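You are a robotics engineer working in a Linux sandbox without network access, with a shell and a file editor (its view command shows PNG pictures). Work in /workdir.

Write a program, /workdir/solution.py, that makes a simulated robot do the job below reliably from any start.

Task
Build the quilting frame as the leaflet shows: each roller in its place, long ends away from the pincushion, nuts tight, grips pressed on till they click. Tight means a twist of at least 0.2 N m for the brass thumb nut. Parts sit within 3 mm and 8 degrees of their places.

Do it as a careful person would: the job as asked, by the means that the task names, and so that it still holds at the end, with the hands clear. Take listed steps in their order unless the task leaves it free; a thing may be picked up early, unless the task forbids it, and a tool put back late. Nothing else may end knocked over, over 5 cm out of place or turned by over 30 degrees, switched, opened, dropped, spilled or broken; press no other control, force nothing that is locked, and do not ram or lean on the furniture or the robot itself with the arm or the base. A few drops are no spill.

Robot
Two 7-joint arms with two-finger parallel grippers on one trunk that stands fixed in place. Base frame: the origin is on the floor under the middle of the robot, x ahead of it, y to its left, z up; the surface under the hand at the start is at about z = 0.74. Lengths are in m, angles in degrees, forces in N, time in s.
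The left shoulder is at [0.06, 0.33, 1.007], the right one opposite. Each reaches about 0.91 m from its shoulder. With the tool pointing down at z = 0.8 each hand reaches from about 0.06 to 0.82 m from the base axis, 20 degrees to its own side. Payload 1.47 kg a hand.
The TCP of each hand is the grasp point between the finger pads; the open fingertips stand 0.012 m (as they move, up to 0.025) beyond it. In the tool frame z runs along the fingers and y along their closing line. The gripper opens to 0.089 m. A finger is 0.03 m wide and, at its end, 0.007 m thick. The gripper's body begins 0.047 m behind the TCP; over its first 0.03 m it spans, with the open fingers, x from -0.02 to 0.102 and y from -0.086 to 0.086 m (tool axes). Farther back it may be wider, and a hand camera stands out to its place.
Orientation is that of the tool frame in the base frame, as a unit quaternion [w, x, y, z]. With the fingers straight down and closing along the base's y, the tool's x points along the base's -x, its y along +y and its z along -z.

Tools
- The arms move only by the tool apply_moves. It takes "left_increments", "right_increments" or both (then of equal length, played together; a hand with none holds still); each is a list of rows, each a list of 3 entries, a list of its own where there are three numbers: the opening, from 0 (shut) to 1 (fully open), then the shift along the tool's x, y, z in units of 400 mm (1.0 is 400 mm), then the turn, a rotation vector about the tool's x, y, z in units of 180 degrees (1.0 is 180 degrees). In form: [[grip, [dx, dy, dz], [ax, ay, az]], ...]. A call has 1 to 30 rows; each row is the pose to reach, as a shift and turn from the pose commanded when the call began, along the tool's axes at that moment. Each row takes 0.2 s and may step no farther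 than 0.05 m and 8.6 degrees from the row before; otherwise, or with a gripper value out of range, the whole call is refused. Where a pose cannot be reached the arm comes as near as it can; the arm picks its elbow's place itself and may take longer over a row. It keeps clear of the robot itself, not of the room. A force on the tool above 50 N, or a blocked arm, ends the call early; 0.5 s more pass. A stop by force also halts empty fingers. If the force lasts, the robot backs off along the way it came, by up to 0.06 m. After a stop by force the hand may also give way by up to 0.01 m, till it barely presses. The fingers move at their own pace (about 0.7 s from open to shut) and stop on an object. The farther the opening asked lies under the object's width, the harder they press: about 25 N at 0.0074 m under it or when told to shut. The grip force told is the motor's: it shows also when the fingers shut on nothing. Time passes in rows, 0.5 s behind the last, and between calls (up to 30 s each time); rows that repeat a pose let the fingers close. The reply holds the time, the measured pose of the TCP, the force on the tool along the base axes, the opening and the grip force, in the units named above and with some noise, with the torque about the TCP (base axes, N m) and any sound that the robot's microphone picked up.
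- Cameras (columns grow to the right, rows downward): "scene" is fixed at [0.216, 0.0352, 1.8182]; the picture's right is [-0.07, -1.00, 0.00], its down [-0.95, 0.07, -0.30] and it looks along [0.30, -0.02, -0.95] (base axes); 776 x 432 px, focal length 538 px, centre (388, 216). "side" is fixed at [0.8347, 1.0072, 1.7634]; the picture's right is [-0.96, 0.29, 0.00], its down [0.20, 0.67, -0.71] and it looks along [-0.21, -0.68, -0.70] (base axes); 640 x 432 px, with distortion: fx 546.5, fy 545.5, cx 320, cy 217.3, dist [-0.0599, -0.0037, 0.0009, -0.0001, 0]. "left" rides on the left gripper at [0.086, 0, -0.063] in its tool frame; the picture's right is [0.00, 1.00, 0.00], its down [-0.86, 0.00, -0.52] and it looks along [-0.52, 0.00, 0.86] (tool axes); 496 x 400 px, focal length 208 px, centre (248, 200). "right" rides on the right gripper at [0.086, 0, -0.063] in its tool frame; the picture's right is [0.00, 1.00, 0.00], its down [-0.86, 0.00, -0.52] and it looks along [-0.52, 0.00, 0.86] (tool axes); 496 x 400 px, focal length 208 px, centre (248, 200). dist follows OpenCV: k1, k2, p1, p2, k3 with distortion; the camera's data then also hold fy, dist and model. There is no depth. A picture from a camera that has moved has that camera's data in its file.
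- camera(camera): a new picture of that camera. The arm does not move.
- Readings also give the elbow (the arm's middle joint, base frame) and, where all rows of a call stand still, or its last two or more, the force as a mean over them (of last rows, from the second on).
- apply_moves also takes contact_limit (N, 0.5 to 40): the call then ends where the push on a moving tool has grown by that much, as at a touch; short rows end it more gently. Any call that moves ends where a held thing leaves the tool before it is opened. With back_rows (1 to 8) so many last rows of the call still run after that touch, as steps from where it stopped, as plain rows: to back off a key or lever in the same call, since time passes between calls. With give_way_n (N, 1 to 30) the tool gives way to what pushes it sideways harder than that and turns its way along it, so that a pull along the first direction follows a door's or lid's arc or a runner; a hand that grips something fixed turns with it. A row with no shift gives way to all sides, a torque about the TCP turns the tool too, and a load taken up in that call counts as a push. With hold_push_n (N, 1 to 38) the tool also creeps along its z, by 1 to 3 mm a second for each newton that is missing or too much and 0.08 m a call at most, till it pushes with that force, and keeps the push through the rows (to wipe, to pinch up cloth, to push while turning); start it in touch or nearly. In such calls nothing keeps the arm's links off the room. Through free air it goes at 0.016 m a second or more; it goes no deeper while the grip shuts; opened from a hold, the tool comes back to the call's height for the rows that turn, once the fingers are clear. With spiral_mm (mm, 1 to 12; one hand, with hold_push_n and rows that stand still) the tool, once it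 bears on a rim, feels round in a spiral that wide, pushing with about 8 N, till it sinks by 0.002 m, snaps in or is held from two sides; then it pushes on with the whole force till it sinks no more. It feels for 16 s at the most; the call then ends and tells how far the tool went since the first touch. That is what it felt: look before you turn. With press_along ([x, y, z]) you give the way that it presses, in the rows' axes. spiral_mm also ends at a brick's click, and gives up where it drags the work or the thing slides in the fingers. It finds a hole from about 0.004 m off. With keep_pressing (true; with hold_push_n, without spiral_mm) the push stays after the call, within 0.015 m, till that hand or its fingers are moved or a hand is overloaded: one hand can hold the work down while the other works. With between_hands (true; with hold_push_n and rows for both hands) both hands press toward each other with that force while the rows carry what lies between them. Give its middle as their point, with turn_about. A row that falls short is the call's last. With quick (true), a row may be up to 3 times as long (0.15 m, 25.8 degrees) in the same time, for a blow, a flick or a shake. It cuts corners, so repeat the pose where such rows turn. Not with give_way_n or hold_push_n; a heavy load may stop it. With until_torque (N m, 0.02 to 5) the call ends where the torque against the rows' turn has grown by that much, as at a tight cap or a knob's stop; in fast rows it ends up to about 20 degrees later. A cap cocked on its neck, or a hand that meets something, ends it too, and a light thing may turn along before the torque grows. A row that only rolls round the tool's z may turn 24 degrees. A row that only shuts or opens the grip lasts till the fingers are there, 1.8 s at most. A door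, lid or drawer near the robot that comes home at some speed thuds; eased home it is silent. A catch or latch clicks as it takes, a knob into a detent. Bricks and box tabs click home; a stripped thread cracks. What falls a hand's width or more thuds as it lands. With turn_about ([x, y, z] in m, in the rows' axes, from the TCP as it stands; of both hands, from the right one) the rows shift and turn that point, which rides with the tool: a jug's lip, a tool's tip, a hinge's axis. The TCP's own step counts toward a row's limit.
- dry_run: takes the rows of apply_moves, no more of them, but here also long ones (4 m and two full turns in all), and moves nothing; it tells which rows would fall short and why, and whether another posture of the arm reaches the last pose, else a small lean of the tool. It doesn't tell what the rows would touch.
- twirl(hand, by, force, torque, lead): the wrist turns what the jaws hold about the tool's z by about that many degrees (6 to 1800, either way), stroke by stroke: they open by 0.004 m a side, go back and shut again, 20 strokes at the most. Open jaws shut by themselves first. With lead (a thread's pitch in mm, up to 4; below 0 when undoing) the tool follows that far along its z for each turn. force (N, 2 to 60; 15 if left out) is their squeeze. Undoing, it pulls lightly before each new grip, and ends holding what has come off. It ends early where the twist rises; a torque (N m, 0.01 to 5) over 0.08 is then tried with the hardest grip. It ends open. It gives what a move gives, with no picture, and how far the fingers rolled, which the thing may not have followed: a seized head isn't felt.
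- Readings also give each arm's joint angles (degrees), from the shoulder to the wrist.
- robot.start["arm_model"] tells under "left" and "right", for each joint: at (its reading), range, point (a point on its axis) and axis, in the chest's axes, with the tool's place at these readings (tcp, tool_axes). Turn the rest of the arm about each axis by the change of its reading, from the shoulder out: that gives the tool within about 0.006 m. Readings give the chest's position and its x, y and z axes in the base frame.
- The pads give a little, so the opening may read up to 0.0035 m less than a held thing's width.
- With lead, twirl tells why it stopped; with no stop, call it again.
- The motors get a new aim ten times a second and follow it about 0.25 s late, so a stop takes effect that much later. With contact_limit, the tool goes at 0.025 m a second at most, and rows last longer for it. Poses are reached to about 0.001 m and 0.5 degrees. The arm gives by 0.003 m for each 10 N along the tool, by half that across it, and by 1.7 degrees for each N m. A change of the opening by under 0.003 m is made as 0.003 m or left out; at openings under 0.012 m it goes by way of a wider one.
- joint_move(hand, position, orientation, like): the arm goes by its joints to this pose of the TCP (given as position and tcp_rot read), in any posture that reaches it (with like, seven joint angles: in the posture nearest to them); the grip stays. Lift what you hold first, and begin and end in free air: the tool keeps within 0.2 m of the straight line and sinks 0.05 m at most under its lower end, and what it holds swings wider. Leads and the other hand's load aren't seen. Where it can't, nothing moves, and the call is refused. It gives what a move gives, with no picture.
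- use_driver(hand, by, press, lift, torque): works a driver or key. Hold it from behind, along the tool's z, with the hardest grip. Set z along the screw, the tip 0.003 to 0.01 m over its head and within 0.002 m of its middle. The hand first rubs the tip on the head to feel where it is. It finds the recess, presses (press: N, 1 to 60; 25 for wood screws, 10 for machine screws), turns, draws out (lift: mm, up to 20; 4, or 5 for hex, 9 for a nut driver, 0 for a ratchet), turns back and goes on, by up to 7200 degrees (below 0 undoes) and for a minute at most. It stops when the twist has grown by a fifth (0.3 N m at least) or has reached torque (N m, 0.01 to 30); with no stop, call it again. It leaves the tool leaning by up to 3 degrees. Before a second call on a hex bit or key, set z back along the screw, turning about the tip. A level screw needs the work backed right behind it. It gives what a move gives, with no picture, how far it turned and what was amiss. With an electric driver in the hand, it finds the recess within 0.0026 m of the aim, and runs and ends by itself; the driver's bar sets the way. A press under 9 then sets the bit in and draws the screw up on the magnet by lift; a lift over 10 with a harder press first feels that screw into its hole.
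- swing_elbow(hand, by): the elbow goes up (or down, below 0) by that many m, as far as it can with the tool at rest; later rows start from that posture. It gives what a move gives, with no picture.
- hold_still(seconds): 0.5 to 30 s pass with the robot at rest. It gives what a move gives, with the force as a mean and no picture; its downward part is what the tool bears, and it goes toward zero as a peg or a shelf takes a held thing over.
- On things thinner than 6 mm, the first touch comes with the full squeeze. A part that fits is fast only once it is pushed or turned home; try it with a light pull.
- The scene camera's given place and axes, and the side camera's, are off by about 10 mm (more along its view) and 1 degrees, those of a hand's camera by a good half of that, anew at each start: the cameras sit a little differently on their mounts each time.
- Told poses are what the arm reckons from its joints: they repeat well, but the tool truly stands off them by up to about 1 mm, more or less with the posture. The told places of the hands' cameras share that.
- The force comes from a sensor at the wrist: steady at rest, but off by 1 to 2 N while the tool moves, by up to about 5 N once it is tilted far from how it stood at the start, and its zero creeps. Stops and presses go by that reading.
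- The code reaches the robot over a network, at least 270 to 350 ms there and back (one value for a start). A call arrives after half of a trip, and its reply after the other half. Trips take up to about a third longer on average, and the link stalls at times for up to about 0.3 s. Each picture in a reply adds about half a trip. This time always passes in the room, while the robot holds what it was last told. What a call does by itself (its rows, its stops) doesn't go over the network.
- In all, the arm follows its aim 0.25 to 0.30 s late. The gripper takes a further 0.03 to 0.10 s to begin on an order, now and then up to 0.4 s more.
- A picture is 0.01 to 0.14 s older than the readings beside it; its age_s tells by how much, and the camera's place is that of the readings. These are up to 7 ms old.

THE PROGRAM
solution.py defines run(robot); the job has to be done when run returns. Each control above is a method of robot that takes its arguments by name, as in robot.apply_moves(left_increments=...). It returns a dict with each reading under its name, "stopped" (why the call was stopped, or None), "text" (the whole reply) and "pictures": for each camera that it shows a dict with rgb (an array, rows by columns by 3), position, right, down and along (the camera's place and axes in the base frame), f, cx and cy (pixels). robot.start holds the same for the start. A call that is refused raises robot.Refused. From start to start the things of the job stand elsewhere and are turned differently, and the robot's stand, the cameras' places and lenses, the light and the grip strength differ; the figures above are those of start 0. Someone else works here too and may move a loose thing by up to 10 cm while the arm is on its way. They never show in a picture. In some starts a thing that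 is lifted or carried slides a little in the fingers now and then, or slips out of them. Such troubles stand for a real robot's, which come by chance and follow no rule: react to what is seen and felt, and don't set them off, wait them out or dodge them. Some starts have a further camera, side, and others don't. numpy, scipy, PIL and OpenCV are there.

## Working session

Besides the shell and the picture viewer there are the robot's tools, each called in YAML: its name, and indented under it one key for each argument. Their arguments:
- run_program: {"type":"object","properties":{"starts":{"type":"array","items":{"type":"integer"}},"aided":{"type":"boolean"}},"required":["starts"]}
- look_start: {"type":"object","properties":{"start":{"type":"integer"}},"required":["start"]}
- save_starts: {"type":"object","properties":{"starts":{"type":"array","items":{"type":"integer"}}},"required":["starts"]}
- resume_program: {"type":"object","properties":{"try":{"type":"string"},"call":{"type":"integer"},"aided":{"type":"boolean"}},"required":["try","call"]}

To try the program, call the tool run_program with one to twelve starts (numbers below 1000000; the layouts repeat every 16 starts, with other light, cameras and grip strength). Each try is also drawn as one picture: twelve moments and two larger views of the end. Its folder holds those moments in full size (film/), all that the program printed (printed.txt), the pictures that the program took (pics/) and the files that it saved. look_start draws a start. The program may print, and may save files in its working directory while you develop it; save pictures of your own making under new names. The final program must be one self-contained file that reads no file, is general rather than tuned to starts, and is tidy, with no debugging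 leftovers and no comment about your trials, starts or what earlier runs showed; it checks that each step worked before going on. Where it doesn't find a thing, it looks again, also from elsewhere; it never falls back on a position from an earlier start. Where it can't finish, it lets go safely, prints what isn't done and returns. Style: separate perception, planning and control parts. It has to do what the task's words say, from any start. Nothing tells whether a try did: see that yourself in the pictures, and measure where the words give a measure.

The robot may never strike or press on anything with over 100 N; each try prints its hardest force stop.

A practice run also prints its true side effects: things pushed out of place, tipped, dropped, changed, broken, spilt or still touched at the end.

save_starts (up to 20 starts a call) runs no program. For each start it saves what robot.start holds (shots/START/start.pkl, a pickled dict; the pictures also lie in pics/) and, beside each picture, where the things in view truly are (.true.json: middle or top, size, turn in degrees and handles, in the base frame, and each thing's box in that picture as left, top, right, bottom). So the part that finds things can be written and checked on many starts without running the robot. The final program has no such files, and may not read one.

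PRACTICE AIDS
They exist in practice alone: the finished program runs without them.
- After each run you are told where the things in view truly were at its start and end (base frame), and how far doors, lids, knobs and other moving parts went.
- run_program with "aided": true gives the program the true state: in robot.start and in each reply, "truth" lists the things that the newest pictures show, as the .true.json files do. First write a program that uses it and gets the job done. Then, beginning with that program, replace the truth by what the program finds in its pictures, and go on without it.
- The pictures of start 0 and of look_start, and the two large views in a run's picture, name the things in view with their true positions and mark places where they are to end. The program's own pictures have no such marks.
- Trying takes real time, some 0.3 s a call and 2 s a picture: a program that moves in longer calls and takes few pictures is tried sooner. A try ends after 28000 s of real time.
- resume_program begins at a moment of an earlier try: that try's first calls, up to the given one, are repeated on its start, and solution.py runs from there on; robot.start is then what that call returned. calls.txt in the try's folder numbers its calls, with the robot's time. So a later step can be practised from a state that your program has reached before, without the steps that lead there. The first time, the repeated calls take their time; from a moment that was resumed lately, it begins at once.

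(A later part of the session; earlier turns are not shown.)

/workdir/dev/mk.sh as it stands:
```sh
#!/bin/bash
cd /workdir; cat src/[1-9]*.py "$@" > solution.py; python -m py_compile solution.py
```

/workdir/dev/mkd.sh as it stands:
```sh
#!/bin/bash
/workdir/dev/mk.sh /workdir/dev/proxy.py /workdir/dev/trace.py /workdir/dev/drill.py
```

```bash
cd /workdir && dev/mkd.sh && df -h /workdir | tail -1
```

```text
/dev/vda        252G  9.6G   72G  12% /
```

run_program:
  starts: [210,211,212,213,214,215,216,217,218,221,222,224]
  aided: true

```text
start 210: the program ran to its end; ended at 1648 s after 807 calls; force stops 0; side effects: none; picture: runs/031_start210/film.png
truly, at the start (base frame, m): quilting frame base middle [0.557, 0.088, 0.807], turned -90.0 degrees; round leg middle [0.431, 0.204, 0.766], turned -137.0 degrees; round leg middle [0.318, 0.08, 0.76], turned -101.0 degrees; round leg middle [0.406, -0.13, 0.766], turned -43.0 degrees; round leg middle [0.426, 0.099, 0.766], turned -175.0 degrees; notched cheek middle [0.547, -0.147, 0.763], turned -90.0 degrees; top bar middle [0.654, -0.242, 0.752], turned 95.0 degrees; notched cheek middle [0.547, -0.2, 0.763], turned -90.0 degrees; top bar middle [0.547, -0.306, 0.752], turned -90.0 degrees; cloth roller middle [0.517, 0.379, 0.767], turned 90.0 degrees; cloth roller middle [0.517, 0.319, 0.767], turned 90.0 degrees; cloth roller middle [0.517, 0.439, 0.767], turned 90.0 degrees; pincushion middle [0.414, -0.047, 0.765], turned -90.0 degrees; brass thumb nut middle [0.315, 0.286, 0.747], turned 0.0 degrees; brass thumb nut middle [0.356, 0.215, 0.753], turned -155.0 degrees; brass thumb nut middle [0.317, 0.131, 0.747], turned 4.0 degrees
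truly, at the end (base frame, m): quilting frame base middle [0.561, 0.103, 0.807], turned -89.0 degrees; round leg middle [0.482, 0.182, 0.786], turned -135.0 degrees; round leg middle [0.485, -0.039, 0.786], turned -155.0 degrees; round leg middle [0.642, -0.036, 0.786], turned -3.0 degrees; round leg middle [0.638, 0.184, 0.786], turned -158.0 degrees; notched cheek middle [0.56, 0.182, 0.823], turned -89.0 degrees; top bar middle [0.56, 0.183, 0.846], turned -89.0 degrees; notched cheek middle [0.563, -0.037, 0.823], turned -89.0 degrees; top bar middle [0.564, -0.037, 0.846], turned -89.0 degrees; cloth roller middle [0.515, 0.064, 0.833], turned 1.0 degrees; cloth roller middle [0.561, 0.065, 0.833], turned 0.0 degrees; cloth roller middle [0.607, 0.065, 0.833], turned 1.0 degrees; pincushion middle [0.56, 0.233, 0.785], turned 136.0 degrees; brass thumb nut middle [0.482, 0.181, 0.859], turned -116.0 degrees; brass thumb nut middle [0.638, 0.184, 0.859], turned 152.0 degrees; brass thumb nut middle [0.485, -0.039, 0.859], turned -157.0 degrees
Setback: the grip slipped out of the right hand.
Setback: the hand met something over a grip.
The frame is built.

start 211: the program ran to its end; ended at 1745 s after 809 calls; force stops 0; side effects: none; picture: runs/031_start211/film.png
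truly, at the start (base frame, m): quilting frame base middle [0.657, 0.088, 0.807], turned -90.0 degrees; round leg middle [0.517, 0.233, 0.766], turned -90.0 degrees; round leg middle [0.517, 0.173, 0.766], turned -90.0 degrees; round leg middle [0.517, 0.113, 0.766], turned -90.0 degrees; round leg middle [0.517, 0.053, 0.766], turned -90.0 degrees; notched cheek middle [0.647, -0.147, 0.763], turned -90.0 degrees; top bar middle [0.647, -0.253, 0.752], turned -90.0 degrees; notched cheek middle [0.523, -0.176, 0.763], turned -177.0 degrees; top bar middle [0.602, -0.351, 0.751], turned 116.0 degrees; cloth roller middle [0.617, 0.379, 0.767], turned 90.0 degrees; cloth roller middle [0.617, 0.319, 0.767], turned 90.0 degrees; cloth roller middle [0.617, 0.439, 0.767], turned 90.0 degrees; pincushion middle [0.518, -0.002, 0.765], turned -150.0 degrees; brass thumb nut middle [0.425, 0.355, 0.751], turned 153.0 degrees; brass thumb nut middle [0.418, 0.23, 0.747], turned -66.0 degrees; brass thumb nut middle [0.445, 0.014, 0.753], turned 54.0 degrees
truly, at the end (base frame, m): quilting frame base middle [0.661, 0.098, 0.807], turned -88.0 degrees; round leg middle [0.581, 0.176, 0.786], turned -14.0 degrees; round leg middle [0.737, 0.181, 0.786], turned 143.0 degrees; round leg middle [0.587, -0.044, 0.786], turned -149.0 degrees; round leg middle [0.742, -0.039, 0.786], turned -123.0 degrees; notched cheek middle [0.659, 0.179, 0.823], turned -88.0 degrees; top bar middle [0.659, 0.179, 0.846], turned -88.0 degrees; notched cheek middle [0.665, -0.041, 0.823], turned 91.0 degrees; top bar middle [0.665, -0.041, 0.846], turned 91.0 degrees; cloth roller middle [0.616, 0.059, 0.833], turned 1.0 degrees; cloth roller middle [0.661, 0.061, 0.833], turned 1.0 degrees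; cloth roller middle [0.708, 0.063, 0.833], turned 2.0 degrees; pincushion middle [0.657, 0.229, 0.785], turned 123.0 degrees; brass thumb nut middle [0.587, -0.044, 0.859], turned 104.0 degrees; brass thumb nut middle [0.58, 0.176, 0.859], turned -77.0 degrees; brass thumb nut middle [0.743, -0.039, 0.859], turned -32.0 degrees
The frame is built.

start 212: the program ran to its end; ended at 1827 s after 831 calls; force stops 0; side effects: none; picture: runs/031_start212/film.png
truly, at the start (base frame, m): quilting frame base middle [0.707, 0.138, 0.807], turned -90.0 degrees; round leg middle [0.495, 0.233, 0.766], turned 70.0 degrees; round leg middle [0.567, 0.223, 0.766], turned -90.0 degrees; round leg middle [0.554, -0.047, 0.766], turned -102.0 degrees; round leg middle [0.563, 0.074, 0.766], turned -94.0 degrees; notched cheek middle [0.697, -0.097, 0.763], turned -90.0 degrees; top bar middle [0.697, -0.203, 0.752], turned -90.0 degrees; notched cheek middle [0.697, -0.15, 0.763], turned -90.0 degrees; top bar middle [0.626, -0.294, 0.752], turned -53.0 degrees; cloth roller middle [0.667, 0.429, 0.767], turned 90.0 degrees; cloth roller middle [0.667, 0.369, 0.767], turned 90.0 degrees; cloth roller middle [0.667, 0.489, 0.767], turned 90.0 degrees; pincushion middle [0.564, 0.003, 0.765], turned -90.0 degrees; brass thumb nut middle [0.472, 0.283, 0.748], turned 84.0 degrees; brass thumb nut middle [0.529, 0.285, 0.753], turned 172.0 degrees; brass thumb nut middle [0.472, 0.363, 0.75], turned 81.0 degrees
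truly, at the end (base frame, m): quilting frame base middle [0.708, 0.15, 0.807], turned -91.0 degrees; round leg middle [0.63, 0.231, 0.786], turned 80.0 degrees; round leg middle [0.786, 0.229, 0.786], turned -131.0 degrees; round leg middle [0.784, 0.01, 0.786], turned -53.0 degrees; round leg middle [0.629, 0.011, 0.786], turned -110.0 degrees; notched cheek middle [0.709, 0.23, 0.823], turned -90.0 degrees; top bar middle [0.706, 0.01, 0.846], turned -90.0 degrees; notched cheek middle [0.706, 0.01, 0.823], turned -91.0 degrees; top bar middle [0.709, 0.23, 0.846], turned -91.0 degrees; cloth roller middle [0.661, 0.113, 0.833], turned -1.0 degrees; cloth roller middle [0.707, 0.113, 0.833], turned -1.0 degrees; cloth roller middle [0.753, 0.112, 0.833], turned -1.0 degrees; pincushion middle [0.709, 0.28, 0.785], turned 167.0 degrees; brass thumb nut middle [0.786, 0.229, 0.859], turned -135.0 degrees; brass thumb nut middle [0.63, 0.231, 0.859], turned 70.0 degrees; brass thumb nut middle [0.628, 0.011, 0.859], turned 2.0 degrees
The frame is built.

start 213: the program ran to its end; ended at 1597 s after 780 calls; force stops 0; side effects: none; picture: runs/031_start213/film.png
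truly, at the start (base frame, m): quilting frame base middle [0.557, 0.088, 0.807], turned -90.0 degrees; round leg middle [0.313, 0.175, 0.76], turned 16.0 degrees; round leg middle [0.315, -0.094, 0.76], turned 163.0 degrees; round leg middle [0.428, 0.082, 0.766], turned -145.0 degrees; round leg middle [0.367, -0.033, 0.766], turned 28.0 degrees; notched cheek middle [0.503, -0.11, 0.763], turned 85.0 degrees; top bar middle [0.547, -0.253, 0.752], turned -90.0 degrees; notched cheek middle [0.507, -0.186, 0.763], turned -107.0 degrees; top bar middle [0.547, -0.306, 0.752], turned -90.0 degrees; cloth roller middle [0.517, 0.379, 0.767], turned 90.0 degrees; cloth roller middle [0.517, 0.319, 0.767], turned 90.0 degrees; cloth roller middle [0.517, 0.439, 0.767], turned 90.0 degrees; pincushion middle [0.414, -0.047, 0.765], turned -90.0 degrees; brass thumb nut middle [0.316, 0.276, 0.753], turned -89.0 degrees; brass thumb nut middle [0.377, 0.218, 0.753], turned 165.0 degrees; brass thumb nut middle [0.314, 0.115, 0.747], turned 68.0 degrees
truly, at the end (base frame, m): quilting frame base middle [0.558, 0.102, 0.807], turned -89.0 degrees; round leg middle [0.634, 0.184, 0.786], turned -21.0 degrees; round leg middle [0.483, -0.039, 0.786], turned -160.0 degrees; round leg middle [0.479, 0.181, 0.786], turned -158.0 degrees; round leg middle [0.639, -0.035, 0.786], turned 67.0 degrees; notched cheek middle [0.556, 0.183, 0.823], turned 91.0 degrees; top bar middle [0.557, 0.183, 0.846], turned -89.0 degrees; notched cheek middle [0.562, -0.037, 0.823], turned -88.0 degrees; top bar middle [0.562, -0.037, 0.846], turned -89.0 degrees; cloth roller middle [0.513, 0.064, 0.833], turned 1.0 degrees; cloth roller middle [0.558, 0.065, 0.833], turned 1.0 degrees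; cloth roller middle [0.605, 0.068, 0.833], turned 2.0 degrees; pincushion middle [0.556, 0.233, 0.785], turned 139.0 degrees; brass thumb nut middle [0.634, 0.184, 0.859], turned 110.0 degrees; brass thumb nut middle [0.478, 0.181, 0.859], turned 124.0 degrees; brass thumb nut middle [0.639, -0.036, 0.859], turned 79.0 degrees
Setback: a leg is not where it was.
The frame is built.

start 214: the program ran to its end; ended at 1638 s after 797 calls; force stops 0; side effects: none; picture: runs/031_start214/film.png
truly, at the start (base frame, m): quilting frame base middle [0.557, 0.138, 0.807], turned -90.0 degrees; round leg middle [0.417, 0.283, 0.766], turned -90.0 degrees; round leg middle [0.419, 0.24, 0.766], turned -154.0 degrees; round leg middle [0.404, 0.144, 0.766], turned -47.0 degrees; round leg middle [0.411, 0.094, 0.766], turned 0.0 degrees; notched cheek middle [0.575, -0.097, 0.763], turned 99.0 degrees; top bar middle [0.547, -0.203, 0.752], turned -90.0 degrees; notched cheek middle [0.547, -0.15, 0.763], turned -90.0 degrees; top bar middle [0.472, -0.296, 0.752], turned -131.0 degrees; cloth roller middle [0.517, 0.429, 0.767], turned 90.0 degrees; cloth roller middle [0.517, 0.369, 0.767], turned 90.0 degrees; cloth roller middle [0.517, 0.489, 0.767], turned 90.0 degrees; pincushion middle [0.407, -0.033, 0.765], turned -15.0 degrees; brass thumb nut middle [0.341, 0.327, 0.753], turned -46.0 degrees; brass thumb nut middle [0.362, 0.193, 0.753], turned 147.0 degrees; brass thumb nut middle [0.34, 0.398, 0.753], turned 56.0 degrees
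truly, at the end (base frame, m): quilting frame base middle [0.56, 0.149, 0.807], turned -88.0 degrees; round leg middle [0.48, 0.226, 0.786], turned 140.0 degrees; round leg middle [0.635, 0.231, 0.786], turned -130.0 degrees; round leg middle [0.643, 0.011, 0.786], turned -57.0 degrees; round leg middle [0.487, 0.006, 0.786], turned 29.0 degrees; notched cheek middle [0.557, 0.228, 0.823], turned 92.0 degrees; top bar middle [0.558, 0.229, 0.846], turned -88.0 degrees; notched cheek middle [0.564, 0.008, 0.823], turned -88.0 degrees; top bar middle [0.565, 0.008, 0.846], turned -88.0 degrees; cloth roller middle [0.515, 0.109, 0.833], turned 2.0 degrees; cloth roller middle [0.561, 0.111, 0.833], turned 2.0 degrees; cloth roller middle [0.607, 0.112, 0.833], turned 2.0 degrees; pincushion middle [0.555, 0.279, 0.785], turned -165.0 degrees; brass thumb nut middle [0.479, 0.226, 0.859], turned -104.0 degrees; brass thumb nut middle [0.487, 0.006, 0.859], turned 18.0 degrees; brass thumb nut middle [0.635, 0.231, 0.859], turned -68.0 degrees
The frame is built.

start 215: the program ran to its end; ended at 1662 s after 806 calls; force stops 0; side effects: none; picture: runs/031_start215/film.png
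truly, at the start (base frame, m): quilting frame base middle [0.607, 0.138, 0.807], turned -90.0 degrees; round leg middle [0.362, 0.063, 0.75], turned -90.0 degrees; round leg middle [0.37, 0.243, 0.76], turned 90.0 degrees; round leg middle [0.417, 0.164, 0.766], turned -46.0 degrees; round leg middle [0.511, -0.055, 0.766], turned 65.0 degrees; notched cheek middle [0.597, -0.097, 0.763], turned -90.0 degrees; top bar middle [0.449, -0.203, 0.752], turned -91.0 degrees; notched cheek middle [0.597, -0.15, 0.763], turned -90.0 degrees; top bar middle [0.597, -0.256, 0.752], turned -90.0 degrees; cloth roller middle [0.567, 0.429, 0.767], turned 90.0 degrees; cloth roller middle [0.567, 0.369, 0.767], turned 90.0 degrees; cloth roller middle [0.567, 0.489, 0.767], turned 90.0 degrees; pincushion middle [0.582, -0.2, 0.765], turned -97.0 degrees; brass thumb nut middle [0.386, 0.332, 0.753], turned -74.0 degrees; brass thumb nut middle [0.373, 0.175, 0.748], turned 168.0 degrees; brass thumb nut middle [0.478, 0.213, 0.753], turned 58.0 degrees
truly, at the end (base frame, m): quilting frame base middle [0.612, 0.151, 0.807], turned -88.0 degrees; round leg middle [0.538, 0.009, 0.786], turned -112.0 degrees; round leg middle [0.532, 0.229, 0.786], turned 99.0 degrees; round leg middle [0.688, 0.233, 0.786], turned -71.0 degrees; round leg middle [0.694, 0.014, 0.786], turned 17.0 degrees; notched cheek middle [0.61, 0.231, 0.823], turned -89.0 degrees; top bar middle [0.61, 0.231, 0.846], turned 92.0 degrees; notched cheek middle [0.616, 0.011, 0.823], turned -88.0 degrees; top bar middle [0.616, 0.011, 0.846], turned -89.0 degrees; cloth roller middle [0.567, 0.112, 0.833], turned 1.0 degrees; cloth roller middle [0.613, 0.113, 0.833], turned 2.0 degrees; cloth roller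 middle [0.659, 0.115, 0.833], turned 2.0 degrees; pincushion middle [0.608, 0.281, 0.785], turned -123.0 degrees; brass thumb nut middle [0.693, 0.013, 0.859], turned 171.0 degrees; brass thumb nut middle [0.531, 0.229, 0.859], turned 175.0 degrees; brass thumb nut middle [0.687, 0.233, 0.859], turned 94.0 degrees
The frame is built.

start 216: the program ran to its end; ended at 2810 s after 1410 calls; force stops 0; side effects: none; picture: runs/031_start216/film.png
truly, at the start (base frame, m): quilting frame base middle [0.557, 0.038, 0.807], turned -90.0 degrees; round leg middle [0.311, 0.247, 0.75], turned 95.0 degrees; round leg middle [0.417, 0.123, 0.766], turned -90.0 degrees; round leg middle [0.404, 0.048, 0.766], turned 106.0 degrees; round leg middle [0.42, -0.212, 0.766], turned 26.0 degrees; notched cheek middle [0.547, -0.197, 0.763], turned -90.0 degrees; top bar middle [0.616, -0.307, 0.752], turned 91.0 degrees; notched cheek middle [0.547, -0.25, 0.763], turned -90.0 degrees; top bar middle [0.547, -0.356, 0.752], turned -90.0 degrees; cloth roller middle [0.517, 0.329, 0.767], turned 90.0 degrees; cloth roller middle [0.517, 0.269, 0.767], turned 90.0 degrees; cloth roller middle [0.517, 0.389, 0.767], turned 90.0 degrees; pincushion middle [0.482, -0.302, 0.765], turned 24.0 degrees; brass thumb nut middle [0.351, 0.1, 0.753], turned 153.0 degrees; brass thumb nut middle [0.318, 0.16, 0.747], turned 110.0 degrees; brass thumb nut middle [0.428, 0.184, 0.753], turned 174.0 degrees
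truly, at the end (base frame, m): quilting frame base middle [0.557, 0.043, 0.807], turned -89.0 degrees; round leg middle [0.478, 0.122, 0.786], turned 164.0 degrees; round leg middle [0.635, 0.123, 0.786], turned 156.0 degrees; round leg middle [0.637, -0.096, 0.786], turned 103.0 degrees; round leg middle [0.481, -0.098, 0.786], turned 78.0 degrees; notched cheek middle [0.557, 0.124, 0.823], turned -89.0 degrees; top bar middle [0.556, 0.123, 0.846], turned 91.0 degrees; notched cheek middle [0.559, -0.097, 0.823], turned -89.0 degrees; top bar middle [0.558, -0.098, 0.846], turned -89.0 degrees; cloth roller middle [0.512, 0.005, 0.833], turned 1.0 degrees; cloth roller middle [0.557, 0.005, 0.833], turned 1.0 degrees; cloth roller middle [0.604, 0.02, 0.833], turned -179.0 degrees; pincushion middle [0.482, -0.302, 0.765], turned 24.0 degrees; brass thumb nut middle [0.637, -0.096, 0.859], turned 23.0 degrees; brass thumb nut middle [0.479, 0.122, 0.859], turned 20.0 degrees; brass thumb nut middle [0.635, 0.124, 0.859], turned 56.0 degrees
Setback: the hand met something behind the roller.
Setback: the hand met something behind the roller.
Setback: the grip has to be taken anew.
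Setback: the hand met something behind the roller.
Setback: the hand met something behind the roller.
Setback: the grip has to be taken anew.
Setback: the hand met something behind the roller.
Setback: the hand met something behind the roller.
Setback: the grip has to be taken anew.
Setback: the hand met something behind the roller.
Setback: the hand met something behind the roller.
Setback: the grip has to be taken anew.
Setback: the hand met something behind the roller.
Setback: the hand met something behind the roller.
Setback: the grip has to be taken anew.
Setback: the hand met something behind the roller.
Setback: the hand met something behind the roller.
Setback: the grip has to be taken anew.
Setback: the hand met something behind the roller.
Setback: the hand met something behind the roller.
Setback: the grip has to be taken anew.
Setback: the hand met something behind the roller.
Setback: the hand met something behind the roller.
Setback: the grip has to be taken anew.
Setback: the hand met something behind the roller.
Setback: the hand met something behind the roller.
Setback: the grip has to be taken anew.
Setback: the hand met something behind the roller.
Setback: the hand met something behind the roller.
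Setback: the grip has to be taken anew.
Setback: the hand met something behind the roller.
Setback: the hand met something behind the roller.
Setback: the grip has to be taken anew.
Setback: the hand met something behind the roller.
Setback: the hand met something behind the roller.
Setback: the grip has to be taken anew.
Setback: the hand met something behind the roller.
Setback: the hand met something behind the roller.
Setback: the grip has to be taken anew.
Setback: the hand met something behind the roller.
Setback: the hand met something behind the roller.
Setback: the grip has to be taken anew.
Setback: the hand met something behind the roller.
Setback: the hand met something behind the roller.
Setback: the grip has to be taken anew.
Setback: the hand met something behind the roller.
Setback: the hand met something behind the roller.
Setback: the grip has to be taken anew.
Not done: a grip is not on, a grip is not on, a pincushion is not on.

start 217: the program ran to its end; ended at 1671 s after 788 calls; force stops 0; side effects: none; picture: runs/031_start217/film.png
truly, at the start (base frame, m): quilting frame base middle [0.657, 0.088, 0.807], turned -90.0 degrees; round leg middle [0.443, 0.184, 0.766], turned 105.0 degrees; round leg middle [0.511, 0.143, 0.766], turned -70.0 degrees; round leg middle [0.576, -0.187, 0.766], turned 39.0 degrees; round leg middle [0.515, 0.038, 0.766], turned -102.0 degrees; notched cheek middle [0.647, -0.147, 0.763], turned -90.0 degrees; top bar middle [0.647, -0.253, 0.752], turned -90.0 degrees; notched cheek middle [0.509, -0.186, 0.763], turned 175.0 degrees; top bar middle [0.604, -0.33, 0.752], turned 74.0 degrees; cloth roller middle [0.617, 0.379, 0.767], turned 90.0 degrees; cloth roller middle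 [0.617, 0.319, 0.767], turned 90.0 degrees; cloth roller middle [0.617, 0.439, 0.767], turned 90.0 degrees; pincushion middle [0.504, -0.012, 0.765], turned 17.0 degrees; brass thumb nut middle [0.424, 0.296, 0.748], turned 16.0 degrees; brass thumb nut middle [0.417, -0.06, 0.747], turned -1.0 degrees; brass thumb nut middle [0.462, 0.113, 0.753], turned 90.0 degrees
truly, at the end (base frame, m): quilting frame base middle [0.659, 0.096, 0.807], turned -90.0 degrees; round leg middle [0.736, 0.177, 0.786], turned -108.0 degrees; round leg middle [0.58, 0.176, 0.786], turned -71.0 degrees; round leg middle [0.737, -0.044, 0.786], turned 100.0 degrees; round leg middle [0.581, -0.045, 0.786], turned -171.0 degrees; notched cheek middle [0.658, 0.177, 0.823], turned -90.0 degrees; top bar middle [0.659, 0.177, 0.846], turned -90.0 degrees; notched cheek middle [0.659, -0.043, 0.823], turned 90.0 degrees; top bar middle [0.659, -0.043, 0.846], turned 90.0 degrees; cloth roller middle [0.613, 0.059, 0.833], turned 0.0 degrees; cloth roller middle [0.659, 0.059, 0.833], turned 0.0 degrees; cloth roller middle [0.704, 0.059, 0.833], turned 0.0 degrees; pincushion middle [0.658, 0.227, 0.785], turned -178.0 degrees; brass thumb nut middle [0.58, 0.176, 0.859], turned 35.0 degrees; brass thumb nut middle [0.737, -0.043, 0.859], turned -160.0 degrees; brass thumb nut middle [0.736, 0.177, 0.859], turned 83.0 degrees
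Setback: a pincushion is not where it was.
The frame is built.

start 218: the program ran to its end; ended at 1640 s after 808 calls; force stops 0; side effects: none; picture: runs/031_start218/film.png
truly, at the start (base frame, m): quilting frame base middle [0.607, 0.138, 0.807], turned -90.0 degrees; round leg middle [0.366, 0.25, 0.76], turned -137.0 degrees; round leg middle [0.467, 0.223, 0.766], turned -90.0 degrees; round leg middle [0.483, 0.145, 0.766], turned 15.0 degrees; round leg middle [0.44, 0.069, 0.766], turned 5.0 degrees; notched cheek middle [0.597, -0.097, 0.763], turned -90.0 degrees; top bar middle [0.597, -0.203, 0.752], turned -90.0 degrees; notched cheek middle [0.597, -0.15, 0.763], turned -90.0 degrees; top bar middle [0.573, -0.262, 0.752], turned 95.0 degrees; cloth roller middle [0.567, 0.429, 0.767], turned 90.0 degrees; cloth roller middle [0.567, 0.369, 0.767], turned 90.0 degrees; cloth roller middle [0.567, 0.489, 0.767], turned 90.0 degrees; pincushion middle [0.464, 0.003, 0.765], turned -90.0 degrees; brass thumb nut middle [0.371, 0.119, 0.748], turned 14.0 degrees; brass thumb nut middle [0.385, 0.343, 0.753], turned 172.0 degrees; brass thumb nut middle [0.374, 0.179, 0.751], turned -113.0 degrees
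truly, at the end (base frame, m): quilting frame base middle [0.611, 0.15, 0.807], turned -88.0 degrees; round leg middle [0.686, 0.232, 0.786], turned -168.0 degrees; round leg middle [0.53, 0.228, 0.786], turned -81.0 degrees; round leg middle [0.537, 0.008, 0.786], turned 35.0 degrees; round leg middle [0.693, 0.013, 0.786], turned -10.0 degrees; notched cheek middle [0.608, 0.23, 0.823], turned -88.0 degrees; top bar middle [0.608, 0.23, 0.846], turned -88.0 degrees; notched cheek middle [0.614, 0.01, 0.823], turned -88.0 degrees; top bar middle [0.615, 0.011, 0.846], turned 92.0 degrees; cloth roller middle [0.566, 0.111, 0.833], turned 1.0 degrees; cloth roller middle [0.612, 0.113, 0.833], turned 2.0 degrees; cloth roller middle [0.658, 0.114, 0.833], turned 2.0 degrees; pincushion middle [0.607, 0.281, 0.785], turned 138.0 degrees; brass thumb nut middle [0.53, 0.228, 0.859], turned 167.0 degrees; brass thumb nut middle [0.686, 0.233, 0.859], turned 101.0 degrees; brass thumb nut middle [0.693, 0.013, 0.859], turned -152.0 degrees
The frame is built.

start 221: the program ran to its end; ended at 1822 s after 865 calls; force stops 0; side effects: none; picture: runs/031_start221/film.png
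truly, at the start (base frame, m): quilting frame base middle [0.668, 0.074, 0.807], turned -88.0 degrees; round leg middle [0.435, 0.183, 0.766], turned -51.0 degrees; round leg middle [0.457, -0.14, 0.766], turned 66.0 degrees; round leg middle [0.639, -0.157, 0.766], turned -36.0 degrees; round leg middle [0.464, 0.038, 0.766], turned 1.0 degrees; notched cheek middle [0.647, -0.197, 0.763], turned -90.0 degrees; top bar middle [0.647, -0.303, 0.752], turned -90.0 degrees; notched cheek middle [0.647, -0.25, 0.763], turned -90.0 degrees; top bar middle [0.673, -0.44, 0.746], turned -107.0 degrees; cloth roller middle [0.617, 0.329, 0.767], turned 90.0 degrees; cloth roller middle [0.617, 0.269, 0.767], turned 90.0 degrees; cloth roller middle [0.617, 0.389, 0.767], turned 90.0 degrees; pincushion middle [0.501, -0.259, 0.765], turned 164.0 degrees; brass thumb nut middle [0.426, 0.255, 0.751], turned 58.0 degrees; brass thumb nut middle [0.423, 0.134, 0.748], turned 81.0 degrees; brass thumb nut middle [0.423, 0.034, 0.748], turned 1.0 degrees
truly, at the end (base frame, m): quilting frame base middle [0.673, 0.082, 0.807], turned -86.0 degrees; round leg middle [0.746, 0.167, 0.786], turned 76.0 degrees; round leg middle [0.76, -0.052, 0.786], turned -39.0 degrees; round leg middle [0.606, -0.062, 0.786], turned -93.0 degrees; round leg middle [0.589, 0.157, 0.786], turned 32.0 degrees; notched cheek middle [0.668, 0.162, 0.823], turned -86.0 degrees; top bar middle [0.667, 0.162, 0.846], turned -86.0 degrees; notched cheek middle [0.684, -0.058, 0.823], turned -86.0 degrees; top bar middle [0.684, -0.057, 0.846], turned -86.0 degrees; cloth roller middle [0.63, 0.041, 0.833], turned 4.0 degrees; cloth roller middle [0.676, 0.046, 0.833], turned 4.0 degrees; cloth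 roller middle [0.722, 0.048, 0.833], turned 4.0 degrees; pincushion middle [0.665, 0.212, 0.785], turned 129.0 degrees; brass thumb nut middle [0.59, 0.157, 0.859], turned 32.0 degrees; brass thumb nut middle [0.745, 0.168, 0.859], turned 148.0 degrees; brass thumb nut middle [0.605, -0.063, 0.859], turned 83.0 degrees
Setback: the nut slipped out of the left hand.
The frame is built.

start 222: the program ran to its end; ended at 1816 s after 868 calls; force stops 0; side effects: none; picture: runs/031_start222/film.png
truly, at the start (base frame, m): quilting frame base middle [0.657, 0.138, 0.807], turned -90.0 degrees; round leg middle [0.413, 0.016, 0.76], turned -75.0 degrees; round leg middle [0.439, 0.339, 0.766], turned 86.0 degrees; round leg middle [0.512, -0.128, 0.766], turned -16.0 degrees; round leg middle [0.502, 0.147, 0.766], turned 125.0 degrees; notched cheek middle [0.647, -0.097, 0.763], turned -90.0 degrees; top bar middle [0.647, -0.203, 0.752], turned -90.0 degrees; notched cheek middle [0.647, -0.15, 0.763], turned -90.0 degrees; top bar middle [0.647, -0.256, 0.752], turned -90.0 degrees; cloth roller middle [0.617, 0.429, 0.767], turned 90.0 degrees; cloth roller middle [0.617, 0.369, 0.767], turned 90.0 degrees; cloth roller middle [0.617, 0.489, 0.767], turned 90.0 degrees; pincushion middle [0.517, 0.048, 0.765], turned 82.0 degrees; brass thumb nut middle [0.416, 0.227, 0.747], turned 93.0 degrees; brass thumb nut middle [0.532, 0.193, 0.753], turned 8.0 degrees; brass thumb nut middle [0.413, 0.274, 0.747], turned 158.0 degrees
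truly, at the end (base frame, m): quilting frame base middle [0.647, 0.148, 0.807], turned -94.0 degrees; round leg middle [0.559, 0.014, 0.786], turned -126.0 degrees; round leg middle [0.575, 0.233, 0.786], turned 53.0 degrees; round leg middle [0.73, 0.223, 0.786], turned -112.0 degrees; notched cheek middle [0.652, 0.228, 0.823], turned -93.0 degrees; top bar middle [0.653, 0.228, 0.846], turned -94.0 degrees; notched cheek middle [0.637, 0.008, 0.823], turned -94.0 degrees; top bar middle [0.638, 0.008, 0.846], turned -94.0 degrees; cloth roller middle [0.599, 0.113, 0.833], turned -4.0 degrees; cloth roller middle [0.644, 0.11, 0.833], turned -4.0 degrees; cloth roller middle [0.69, 0.107, 0.833], turned -4.0 degrees; pincushion middle [0.656, 0.277, 0.785], turned -15.0 degrees; brass thumb nut middle [0.73, 0.222, 0.859], turned 169.0 degrees; brass thumb nut middle [0.56, 0.013, 0.859], turned -99.0 degrees; brass thumb nut middle [0.575, 0.233, 0.859], turned 32.0 degrees; brass thumb nut middle [0.715, 0.003, 0.859], turned -151.0 degrees
Setback: a leg is not where it was.
Setback: the leg slipped out of the left hand.
Setback: the bar slipped out of the right hand.
Setback: the nut slipped out of the left hand.
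Setback: the nut slipped out of the left hand.
Setback: the nut slipped out of the left hand.
Setback: the left arm was stopped in row 11 (left hand): the held thing left the tool; the commanded pose is now the measured one.
Setback: the base is not where it was.
The frame is built.

start 224: the program ran to its end; ended at 1649 s after 822 calls; force stops 0; side effects: none; picture: runs/031_start224/film.png
truly, at the start (base frame, m): quilting frame base middle [0.606, 0.162, 0.807], turned -86.0 degrees; round leg middle [0.389, 0.389, 0.766], turned 14.0 degrees; round leg middle [0.391, 0.171, 0.766], turned -88.0 degrees; round leg middle [0.439, -0.094, 0.766], turned 164.0 degrees; round leg middle [0.473, 0.035, 0.766], turned -101.0 degrees; notched cheek middle [0.597, -0.097, 0.763], turned -90.0 degrees; top bar middle [0.597, -0.203, 0.752], turned -90.0 degrees; notched cheek middle [0.597, -0.15, 0.763], turned -90.0 degrees; top bar middle [0.575, -0.264, 0.752], turned -82.0 degrees; cloth roller middle [0.567, 0.429, 0.767], turned 90.0 degrees; cloth roller middle [0.567, 0.369, 0.767], turned 90.0 degrees; cloth roller middle [0.567, 0.489, 0.767], turned 90.0 degrees; pincushion middle [0.426, -0.231, 0.765], turned 162.0 degrees; brass thumb nut middle [0.413, 0.241, 0.753], turned -61.0 degrees; brass thumb nut middle [0.367, 0.212, 0.747], turned -13.0 degrees; brass thumb nut middle [0.365, -0.079, 0.747], turned -87.0 degrees
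truly, at the end (base frame, m): quilting frame base middle [0.61, 0.176, 0.807], turned -84.0 degrees; round leg middle [0.524, 0.248, 0.786], turned -84.0 degrees; round leg middle [0.679, 0.265, 0.786], turned -171.0 degrees; round leg middle [0.547, 0.029, 0.786], turned -166.0 degrees; round leg middle [0.702, 0.046, 0.786], turned -178.0 degrees; notched cheek middle [0.601, 0.255, 0.823], turned -84.0 degrees; top bar middle [0.602, 0.256, 0.846], turned -84.0 degrees; notched cheek middle [0.625, 0.037, 0.823], turned -84.0 degrees; top bar middle [0.626, 0.037, 0.846], turned -84.0 degrees; cloth roller middle [0.568, 0.134, 0.833], turned 6.0 degrees; cloth roller middle [0.614, 0.14, 0.833], turned 6.0 degrees; cloth roller middle [0.659, 0.144, 0.833], turned 6.0 degrees; pincushion middle [0.596, 0.305, 0.785], turned -132.0 degrees; brass thumb nut middle [0.679, 0.264, 0.859], turned 176.0 degrees; brass thumb nut middle [0.524, 0.247, 0.859], turned -126.0 degrees; brass thumb nut middle [0.548, 0.029, 0.859], turned -167.0 degrees
Setback: the hand did not close on a leg.
Setback: the leg slipped out of the left hand.
Setback: the bar slipped out of the right hand.
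The frame is built.
```

```bash
cd /workdir; grep -n "roller" runs/031_start216/log.txt | grep -v PRINT | cut -c1-220 | head -40; sed -n '/^class Scene/,$p' src/4_detection.py
```

```text
24:  EXAM blue roller at [511.1, 388.6, 767.0] -> blue roller [510.8, 387.1, 766.8] tilt0 s0.68 TRUTH-mine [6.2, 1.9, 0.2] tilt 90 yaw 90.0 
25:  EXAM white roller at [511.1, 268.6, 767.0] -> white roller [510.7, 269.4, 766.9] tilt0 s0.90 TRUTH-mine [6.3, -0.4, 0.1] tilt 90 yaw 90.0 
26:  EXAM green roller at [511.1, 328.6, 767.0] -> green roller [510.8, 329.5, 766.8] tilt0 s0.78 TRUTH-mine [6.2, -0.5, 0.2] tilt 90 yaw 90.0 
247:CHOOSE blue roller [510.8, 387.1, 766.8] tilt0 s0.68 seat[30.0, 46.0] left h-0 t10 c1.4 up0.0 > h-90 t10 c0.4 up0.0 
255:  EXAM blue roller at [510.8, 387.1, 766.8] -> blue roller [509.9, 389.2, 766.5] tilt0 s0.72 TRUTH-mine [7.1, -0.2, 0.5] tilt 90 yaw 90.0 
260: TOOK blue roller [509.9, 389.2, 766.5] tilt0 s0.68 place h90 t10 c0.8 up0.0 
278: HEIGHT blue roller -2.1 TRUTH-mine [-0.5, 12.8, 0.0] tilt 90 yaw -180.0 
280:CHOOSE white roller [510.7, 269.4, 766.9] tilt0 s0.90 seat[30.0, 0.0] left h0 t10 c1.3 up0.0 > h-90 t10 c7.3 up0.4 
287:  EXAM white roller at [510.7, 269.4, 766.9] -> white roller [510.1, 269.2, 766.4] tilt0 s0.81 TRUTH-mine [6.9, -0.2, 0.6] tilt 90 yaw 90.0 
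292: TOOK white roller [510.1, 269.2, 766.4] tilt0 s0.90 place h-90 t10 c7.3 up0.3 
310: HEIGHT white roller -0.9 TRUTH-mine [0.5, -0.8, 0.0] tilt 90 yaw 0.0 
312:CHOOSE green roller [510.8, 329.5, 766.8] tilt0 s0.78 seat[30.0, -46.0] left h0 t10 c0.9 up0.0 > h-90 t10 c2.2 up0.0 
319:  EXAM green roller at [510.8, 329.5, 766.8] -> green roller [510.0, 329.4, 766.6] tilt0 s0.84 TRUTH-mine [7.0, -0.4, 0.4] tilt 90 yaw 90.0 
324: TOOK green roller [510.0, 329.4, 766.6] tilt0 s0.78 place h-90 t10 c2.2 up0.0 
342: HEIGHT green roller -1.5 TRUTH-mine [-0.5, -1.5, 0.0] tilt 90 yaw 0.0 
class Scene:
    """What is known of the mat, the frame, the rollers' rack and the loose parts."""

    def __init__(self):
        self.mat = self.base = self.rack = None
        self.filled = []  # the seats that have their parts
        self.loose = []
        self.misses = []  # the tool's poses in failed tries to take something or to set it down
        self.last_seen = None  # where a part was before it went missing

    def frame(self):
        """The base with everything that has been put on it."""
        shape = Shape().include(BASE, np.eye(4))
        for seat in self.filled:
            shape.include(seat.kind.shape, seat.pose)
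        return shape

    def fixtures(self):
        return [(self.frame(), self.base)] + ([] if self.rack is None else [(RACK, self.rack)])

    def over_mat(self, points, border=0.0):
        return np.all(np.abs(carry(inverse(self.mat), points)[..., :2]) < MAT_HALF + border, -1)

    def over_table(self, points, border=0.0):
        """The table ends a little in front of the mat, and the leaflet stands behind it."""
        local = carry(inverse(self.mat), points)
        return (local[..., 0] > -MAT_HALF[0] - 0.04 - border) & np.all(np.abs(local[..., :2]) < MAT_HALF + (0.1, 0.2), -1)

    def ground(self, points, border=0.0):
        """The height of the table, the mat or the board under each point."""
        over_board = np.all(np.abs(carry(inverse(self.base), points)[..., :2]) < BOARD_HALF + border, -1)
        return np.where(over_board, MAT + BOARD, np.where(self.over_mat(points, border), MAT, TABLE))

    def lies_flat(self, part):
        """Whether a part is sure to lie on one level. One that does not stays askew between the pads."""
        ground = self.ground(carry(part.pose, part.kind.shape.corners()), 0.002)
        even = np.ptp(ground) == 0 or (ground.max() <= MAT and self.over_mat(part.middle(), -0.01))
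        return part.kind in ROLLERS or (even and (not part.kind.long or angle_between(part.pose[:3, 2], Z) < 3))

    def colours(self, view):
        if not hasattr(view, "colours"):
            points = view.on_mat_level
            region = np.all(np.abs(points[..., :2] - (0.55, 0)) < (0.18, 0.5), -1) if self.mat is None else self.over_mat(points)
            view.colours = colour_classes(view, mat_grey(view, region))
        return view.colours

    def find_mat(self, views):
        shape = Shape(0.005).block(*MAT_HALF, MAT - TABLE)
        grid = Grid((0.15, -0.7), (1.05, 0.8), 0.005)
        evidence = level_map(grid, MAT, [Sight(v, self.colours(v)["grey"], ~v.fingers) for v in views])
        evidence = cv2.morphologyEx(evidence, cv2.MORPH_CLOSE, np.ones((3, 11)))
        peaks = footprint_peaks(grid, evidence, shape.solids, range(-9, 10, 3), 0.025, 1, 0.2)
        for xy, yaw, _ in peaks:
            shape.edges = shape.edges[shape.edges[:, 0, 2] > MAT - TABLE - 1e-6]
            self.mat = fit_shape(views, shape, make_pose((*xy, TABLE), turn(Z, yaw)), ON_A_LEVEL, (6, 4, 3)).pose
        return bool(peaks)

    def grid(self, cell):
        return Grid(self.mat[:2, 3] - MAT_HALF - (0.08, 0.2), self.mat[:2, 3] + MAT_HALF + (0.1, 0.2), cell)

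    def find_base(self, views):
        """Finds the board as the place where the mat does not show, and its way round by the studs and the ring."""
        grid, frame = self.grid(0.005), self.frame()
        sights = [Sight(v, 1 - self.colours(v)["grey"], ~v.fingers & self.over_mat(v.on_mat_level, -0.003)) for v in views]
        peaks = footprint_peaks(grid, level_map(grid, MAT + BOARD / 2, sights), BASE.solids[:1], range(0, 180, 4), 0.02, 2, 0.2)
        fits = [fit_shape(views, frame, make_pose((*xy, MAT), turn(Z, yaw + half)), ON_A_LEVEL, (10, 6, 4, 3, 2))
                for xy, yaw, _ in peaks for half in (0, 180)]
        best = max(fits, key=lambda fit: fit.support, default=None)
        if best is None or best.support < 0.35:
            return False
        self.base = best.pose
        return True

    def covered(self, view, parts):
        """The pixels that show the hand, what stands on the board, or one of some parts."""
        covered = view.fingers | view.silhouette(self.frame().solids[1:] + [RING], self.base)
        for part in parts:
            covered |= view.silhouette(part.kind.shape.solids, part.pose)
        return covered

    def sight(self, view, kind, others):
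        """A view's evidence for a kind of part, less the hand, the other things and backgrounds of its colour."""
        covered, points, amount = self.covered(view, others), view.on_mat_level, self.colours(view)[kind.colour]
        alike = np.zeros_like(covered)
        if kind.colour in ("black", "white", "walnut"):
            alike = ~self.over_table(points, -0.003)
        if kind.colour == "beech":
            alike = ~self.over_mat(points, -0.003) | grown(view.silhouette(BASE.solids[:1], self.base), 1)
            if self.rack is not None:
                alike |= view.silhouette(RACK.solids, self.rack)
        return Sight(view, amount, ~covered & ~(alike & (amount > 0.3)))

    def forget_moved(self, view, held=None):
        """Strikes off the loose parts that a view should show and does not."""
        things = self.loose + ([Part(held.kind, view.tool @ held.pose)] if held else [])
        silhouettes = {part: view.silhouette(part.kind.shape.solids, part.pose) for part in things}
        cover, sights = np.sum(list(silhouettes.values()), axis=0), {}
        for part in list(self.loose):
            solids = part.kind.shape.solids[part.kind.coloured]
            if norm(view.eye - part.middle()) > 0.36 or not view.clear_of_hand(carry(part.pose, solids[0].corners)).all():
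                continue
            if part.kind not in sights:
                sights[part.kind] = self.sight(view, part.kind, [])
            sight = Sight(view, sights[part.kind].amount, sights[part.kind].usable & (cover == silhouettes[part]))
            if sight.usable[silhouettes[part]].mean() > 0.7 and sight.match(solids, part.pose, 0.004)[0] < 0.3:
                self.loose.remove(part)

    def track_frame(self, view, hiding=()):
        """Follows the frame, which slides a little as it is worked on. Tells whether it was seen."""
        frame, spread = self.frame(), np.array([0.008, 0.008, 0.0002, 0.05, 0.05, 3])
        fit = fit_shape([view], frame, self.base, spread, (5, 3, 2, 1.5), others=hiding)
        if fit.support < 0.6:
            starts = [shifted(self.base, turn(Z, angle) @ X * 0.009) for angle in range(0, 360, 60)]
            fit = max([fit] + [fit_shape([view], frame, start, spread, (7, 4, 3, 2, 1.5), others=hiding) for start in starts], key=lambda f: f.support)
        if fit.support < 0.4 or fit.count < 60:
            return False
        self.base = make_pose((*fit.pose[:2, 3], MAT), turn(Z, heading(fit.pose[:3, 0])))
        return True

    def locate(self, view, seat, hiding):
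        """The pose of a seat, by its landmark."""
        spread = np.array([0.0015, 0.0015, 0.0001, 0.02, 0.02, 0.5])
        axes = np.eye(3)
        if seat.kind is GRIPS:
            spread, axes = np.array([0.001, 0.0015, 0.0005, 0.02, 0.02, 0.02]), self.base[:3, :3]
        fit = fit_shape([view], seat.landmark, self.base, spread, (2.5, 2, 1.5, 1.5), axes, hiding)
        return (fit.pose if fit.support > 0.4 and fit.count > 8 else self.base) @ seat.pose

    def height_over_seat(self, view, seat):
        """How far short of its seat a part is, or None if it is not there."""
        pose = self.base @ seat.pose
        spread = np.array([0.001, 0.001, 0.004, 0.5, 1.5, 0.5])
        if seat.kind is NUTS:  # it may sit cocked on the start of the thread
            spread = np.array([0.0015, 0.0015, 0.004, 6, 6, 0.5])
        fits = [fit_shape([view], seat.kind.shape, shifted(pose, rise * pose[:3, 2]), spread, (3, 2, 1.5, 1.5), pose[:3, :3], self.fixtures())
                for rise in (0, 0.006, 0.012)]
        best = max(fits, key=lambda fit: fit.support)
        if best.support > 0.4 and best.count > 15:
            return carry(inverse(pose), best.pose[:3, 3])[2]
        if seat.kind is NUTS and self.sight(view, NUTS, []).match(NUTS.shape.solids, shifted(pose, NUT_START * Z), 0.004)[0] > 0.5:
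            return NUT_START
        return None

    def missing(self, kind):
        return kind.count - sum(thing.kind.upright is kind for thing in self.filled + self.loose)

    def misses_near(self, point):
        return sum(norm(miss[:2, 3] - point[:2]) < 0.035 for miss in self.misses)

    def add_part(self, part, least):
        """Takes up a part that shows well enough and is not one that is known already."""
        new = part and part.score > least and all(norm(part.middle() - other.middle()) > 0.015 for other in self.loose)
        self.loose += [part] if new else []
        return new

    def find_parts(self, views, kinds=KINDS):
        """Looks for the parts that are not accounted for."""
        grid = self.grid(0.003)
        for kind in kinds:
            if self.missing(kind) <= 0:
                continue
            solids = kind.shape.solids[kind.coloured]
            z = MAT + kind.rests[0].lift + kind.middle[2] - kind.shape.corners()[:, 2].min()
            evidence = level_map(grid, z, [self.sight(view, kind, self.loose) for view in views])
            yaws = range(0, 180, 4) if kind.long else [0]
            for xy, yaw, _ in footprint_peaks(grid, evidence, solids, yaws, 0.008, self.missing(kind) + 3, 0.2):
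                point = np.array([*xy, z])
                for chosen in best_views(views, carry(make_pose(point - kind.middle, turn(Z, yaw)), solids[0].corners)):
                    if self.missing(kind) <= 0 or self.add_part(Examination(self, chosen, kind, point, self.loose).best(yaw), FOUND):
                        break
            rollers = [part for part in self.loose if part.kind in ROLLERS]
            if self.rack is None and len(rollers) == 3:
                self.rack = make_pose(np.mean([part.middle() for part in rollers], axis=0), rollers[0].pose[:3, :3])

    def find_by_outline(self, view, kind):
        """Looks for a long part by its edges: on the table or the board its colour does not set it off."""
        centre, found = view.on_level(view.centre, MAT), []
        grid, colour = Grid(centre - 0.25, centre + 0.25, 0.002), self.colours(view)[kind.colour] * ~self.covered(view, self.loose)
        edges = Sight(view, edge_strength(view) * grown(colour, 2), ~grown(view.fingers, 3))
        for rest, ground in itertools.product(kind.rests[:2], (TABLE, MAT + BOARD)):
            lying = fallen_over(kind, rest.roll)
            points = lying.shape.edges[:, 0]
            top = points[points[:, 2] > points[:, 2].max() - 1e-6]
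            allowed = (np.abs(self.ground(grid.points(0)) - ground) < 0.01) & self.over_table(grid.points(0))
            for xy, yaw in outline_peaks(grid, level_map(grid, ground + top[0, 2], [edges]), top, np.arange(0, rest.period, 3), allowed, 3):
                guess = Part(lying, make_pose((*xy, ground), turn(Z, yaw)))
                part = Examination(self, [view], kind, guess.middle(), self.loose).confirm(guess)
                if part and colour[view.silhouette(lying.shape.solids, part.pose)].mean() > 0.7:
                    found.append(replace(part, score=part.score - rest.handicap))
        self.add_part(max(found, key=lambda part: part.score, default=None), 0.6)


class Examination:
    """Compares some views with the ways in which a kind of part may lie near a point."""

    def __init__(self, scene, views, kind, point, others):
        self.scene, self.views, self.kind, self.point = scene, views, kind, point
        self.sights = [scene.sight(view, kind, others) for view in views]
        near = [part for part in others if norm(part.middle() - point) < 0.06 + 0.1 * (kind.long + part.kind.long)]
        self.hiding = scene.fixtures() + [(part.kind.shape, part.pose) for part in near]

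    def settled(self, kind, rest, yaw, point):
        """The pose in which a part rests with its middle on the first view's ray through a point."""
        eye, rotation = self.views[0].eye, turn(Z, yaw) @ rest.rotation
        offsets = (np.r_[kind.shape.corners(), kind.shape.edges[::3, 0]] - kind.middle) @ rotation.T
        for _ in range(2):
            ground = self.scene.ground(point + offsets, -0.004)
            if not kind.long:  # too short to lean on the board
                ground = np.minimum(ground, max(MAT, self.scene.ground(point)))
            z = (ground - offsets[:, 2]).max() + rest.lift
            point = eye + (point - eye) * (z - eye[2]) / (point[2] - eye[2])
        return make_pose(point - rotation @ kind.middle, rotation)

    def guess(self, rest, yaw):
        """The part at a pose where its silhouette covers its colour, scored by how well it does."""
        view, kind = self.views[0], fallen_over(self.kind, rest.roll)
        solids, pose = kind.shape.solids[kind.coloured], self.settled(kind, rest, yaw, self.point)
        score, shift = self.sights[0].match(solids, pose, 0.012)
        middle = carry(pose, kind.middle)
        pose = self.settled(kind, rest, yaw, view.on_level(view.project(middle) + shift, middle[2]))
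        return Part(kind, pose, np.mean([score] + [sight.match(solids, pose, 0.002)[0] for sight in self.sights[1:]]))

    def fitted(self, part, spread, handicap=0.0, least_match=0.0):
        """The part moved onto the pictures' edges, with its score; None if too little of it shows."""
        kind = part.kind
        fit = fit_shape(self.views, kind.shape, part.pose, spread, (4, 3, 2, 1.5, 1.5), others=self.hiding)
        match = np.mean([sight.match(kind.shape.solids[kind.coloured], fit.pose)[0] for sight in self.sights])
        return Part(kind, fit.pose, (fit.support + max(match, least_match)) / 2 - handicap) if fit.count > 15 else None

    def confirm(self, part):
        """A part, fitted from where it is thought to lie. Its edges will do if a shadow spoils its colour."""
        level = np.abs(part.pose[2, :3]).max() > np.cos(np.radians(1.5))
        return self.fitted(part, ON_A_LEVEL if level else ASKEW, 0.02, 0.55)

    def as_resting(self, rest, guess):
        """A guess, fitted; None if what is seen rules that way of lying out."""
        kind = guess.kind
        uneven = not rest.lift and np.ptp(self.scene.ground(carry(guess.pose, kind.shape.solids[0].corners))) > 0
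        if guess.score < 0.25 or (rest.at_step and not uneven):
            return None
        spread = PROPPED if rest.propped else ASKEW if uneven and (kind.long or rest.period) else ON_A_LEVEL
        part = self.fitted(guess, spread, rest.handicap)
        if part and rest.mark and fit_shape(self.views, rest.mark, part.pose, ON_A_LEVEL / 10, (2, 1.5)).support < 0.7:
            return None
        return None if part and rest.at_step and angle_between(part.pose[:3, 2], Z) < 13 else part

    def likeliest(self, rests, yaw, count):
        """Fits of so many of the best guesses for some ways of lying."""
        step = 180 if self.kind.long else 22.5
        guesses = [(rest, self.guess(rest, yaw + angle)) for rest in rests for angle in np.arange(0, max(1, rest.period), step)]
        guesses.sort(key=lambda guess: -guess[1].score)
        return list(filter(None, (self.as_resting(*guess) for guess in guesses[:count])))

    def best(self, yaw, known=None):
        """The part as it fits the pictures best, or None."""
        found = [part for rest in self.kind.rests for part in self.likeliest([rest], yaw, 3)]
        if known:
            found += filter(None, [self.confirm(known)])
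        if self.kind.long and found and max(part.score for part in found) < SURE:
            found += self.likeliest(propped_rests(self.kind), yaw, 6)
        return max(found, key=lambda part: part.score, default=None)


def best_views(views, points):
    """For each camera its one or two nearest views that show some points, the camera with the nearest first."""
    shown = sorted(((norm(v.eye - points.mean(0)) / share ** 2, k) for k, v in enumerate(views)
                    if (share := v.clear_of_hand(points).mean()) > 0.5))
    by_camera = {}
    for _, k in shown:
        by_camera.setdefault(views[k].side, []).append(views[k])
    return [chosen[:2] for chosen in by_camera.values()]


def held_pose(view, held):
    """The pose of a held part in the tool's frame. It may have slid down or tipped between the pads.

    The fingers hide much of a small part, so its picture counts no more than where it was taken.
    """
    kind, pose, axes = held.kind, view.tool @ held.pose, view.tool[:3, :3]
    bite = carry(view.tool, (tip_length(kind.width) - kind.depth) * Z)
    down = -Z if axes[2, 2] < -0.7 else axes[:, 2]
    spread = np.array([0.0015, 0.0004, 0.0004, 0.3, 1.5, 0.3] if kind.long else [0.0005, 0.0003, 0.0001, 0.1, 0.1, 0.1])
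    found = []
    for slide, tip in itertools.product((0, 0.004, 0.008, 0.013), (0, -5, 5, -11, 11) if kind.long else (0,)):
        start = shifted(turned(pose, turn(axes[:, 1], tip), bite), slide * down)
        fit = fit_shape([view], kind.shape, start, spread, (3, 2, 1.5, 1.5), axes)
        found.append((fit.support - 0.12 * bool(slide or tip), between(start, fit.pose, 1 if kind.long else 0.5)))
    return inverse(view.tool) @ max(found, key=lambda option: option[0])[1]


def locate_nut(views, guess, height_spread):
    """The foot of a nut that sits on its stud."""
    fit = fit_shape(views, NUTS.shape, make_pose(guess), np.array([0.003, 0.003, height_spread, 0.1, 0.1, 0.1]), (5, 3, 2, 1.5, 1.5))
    return fit.pose[:3, 3] if fit.support > 0.4 else guess
```

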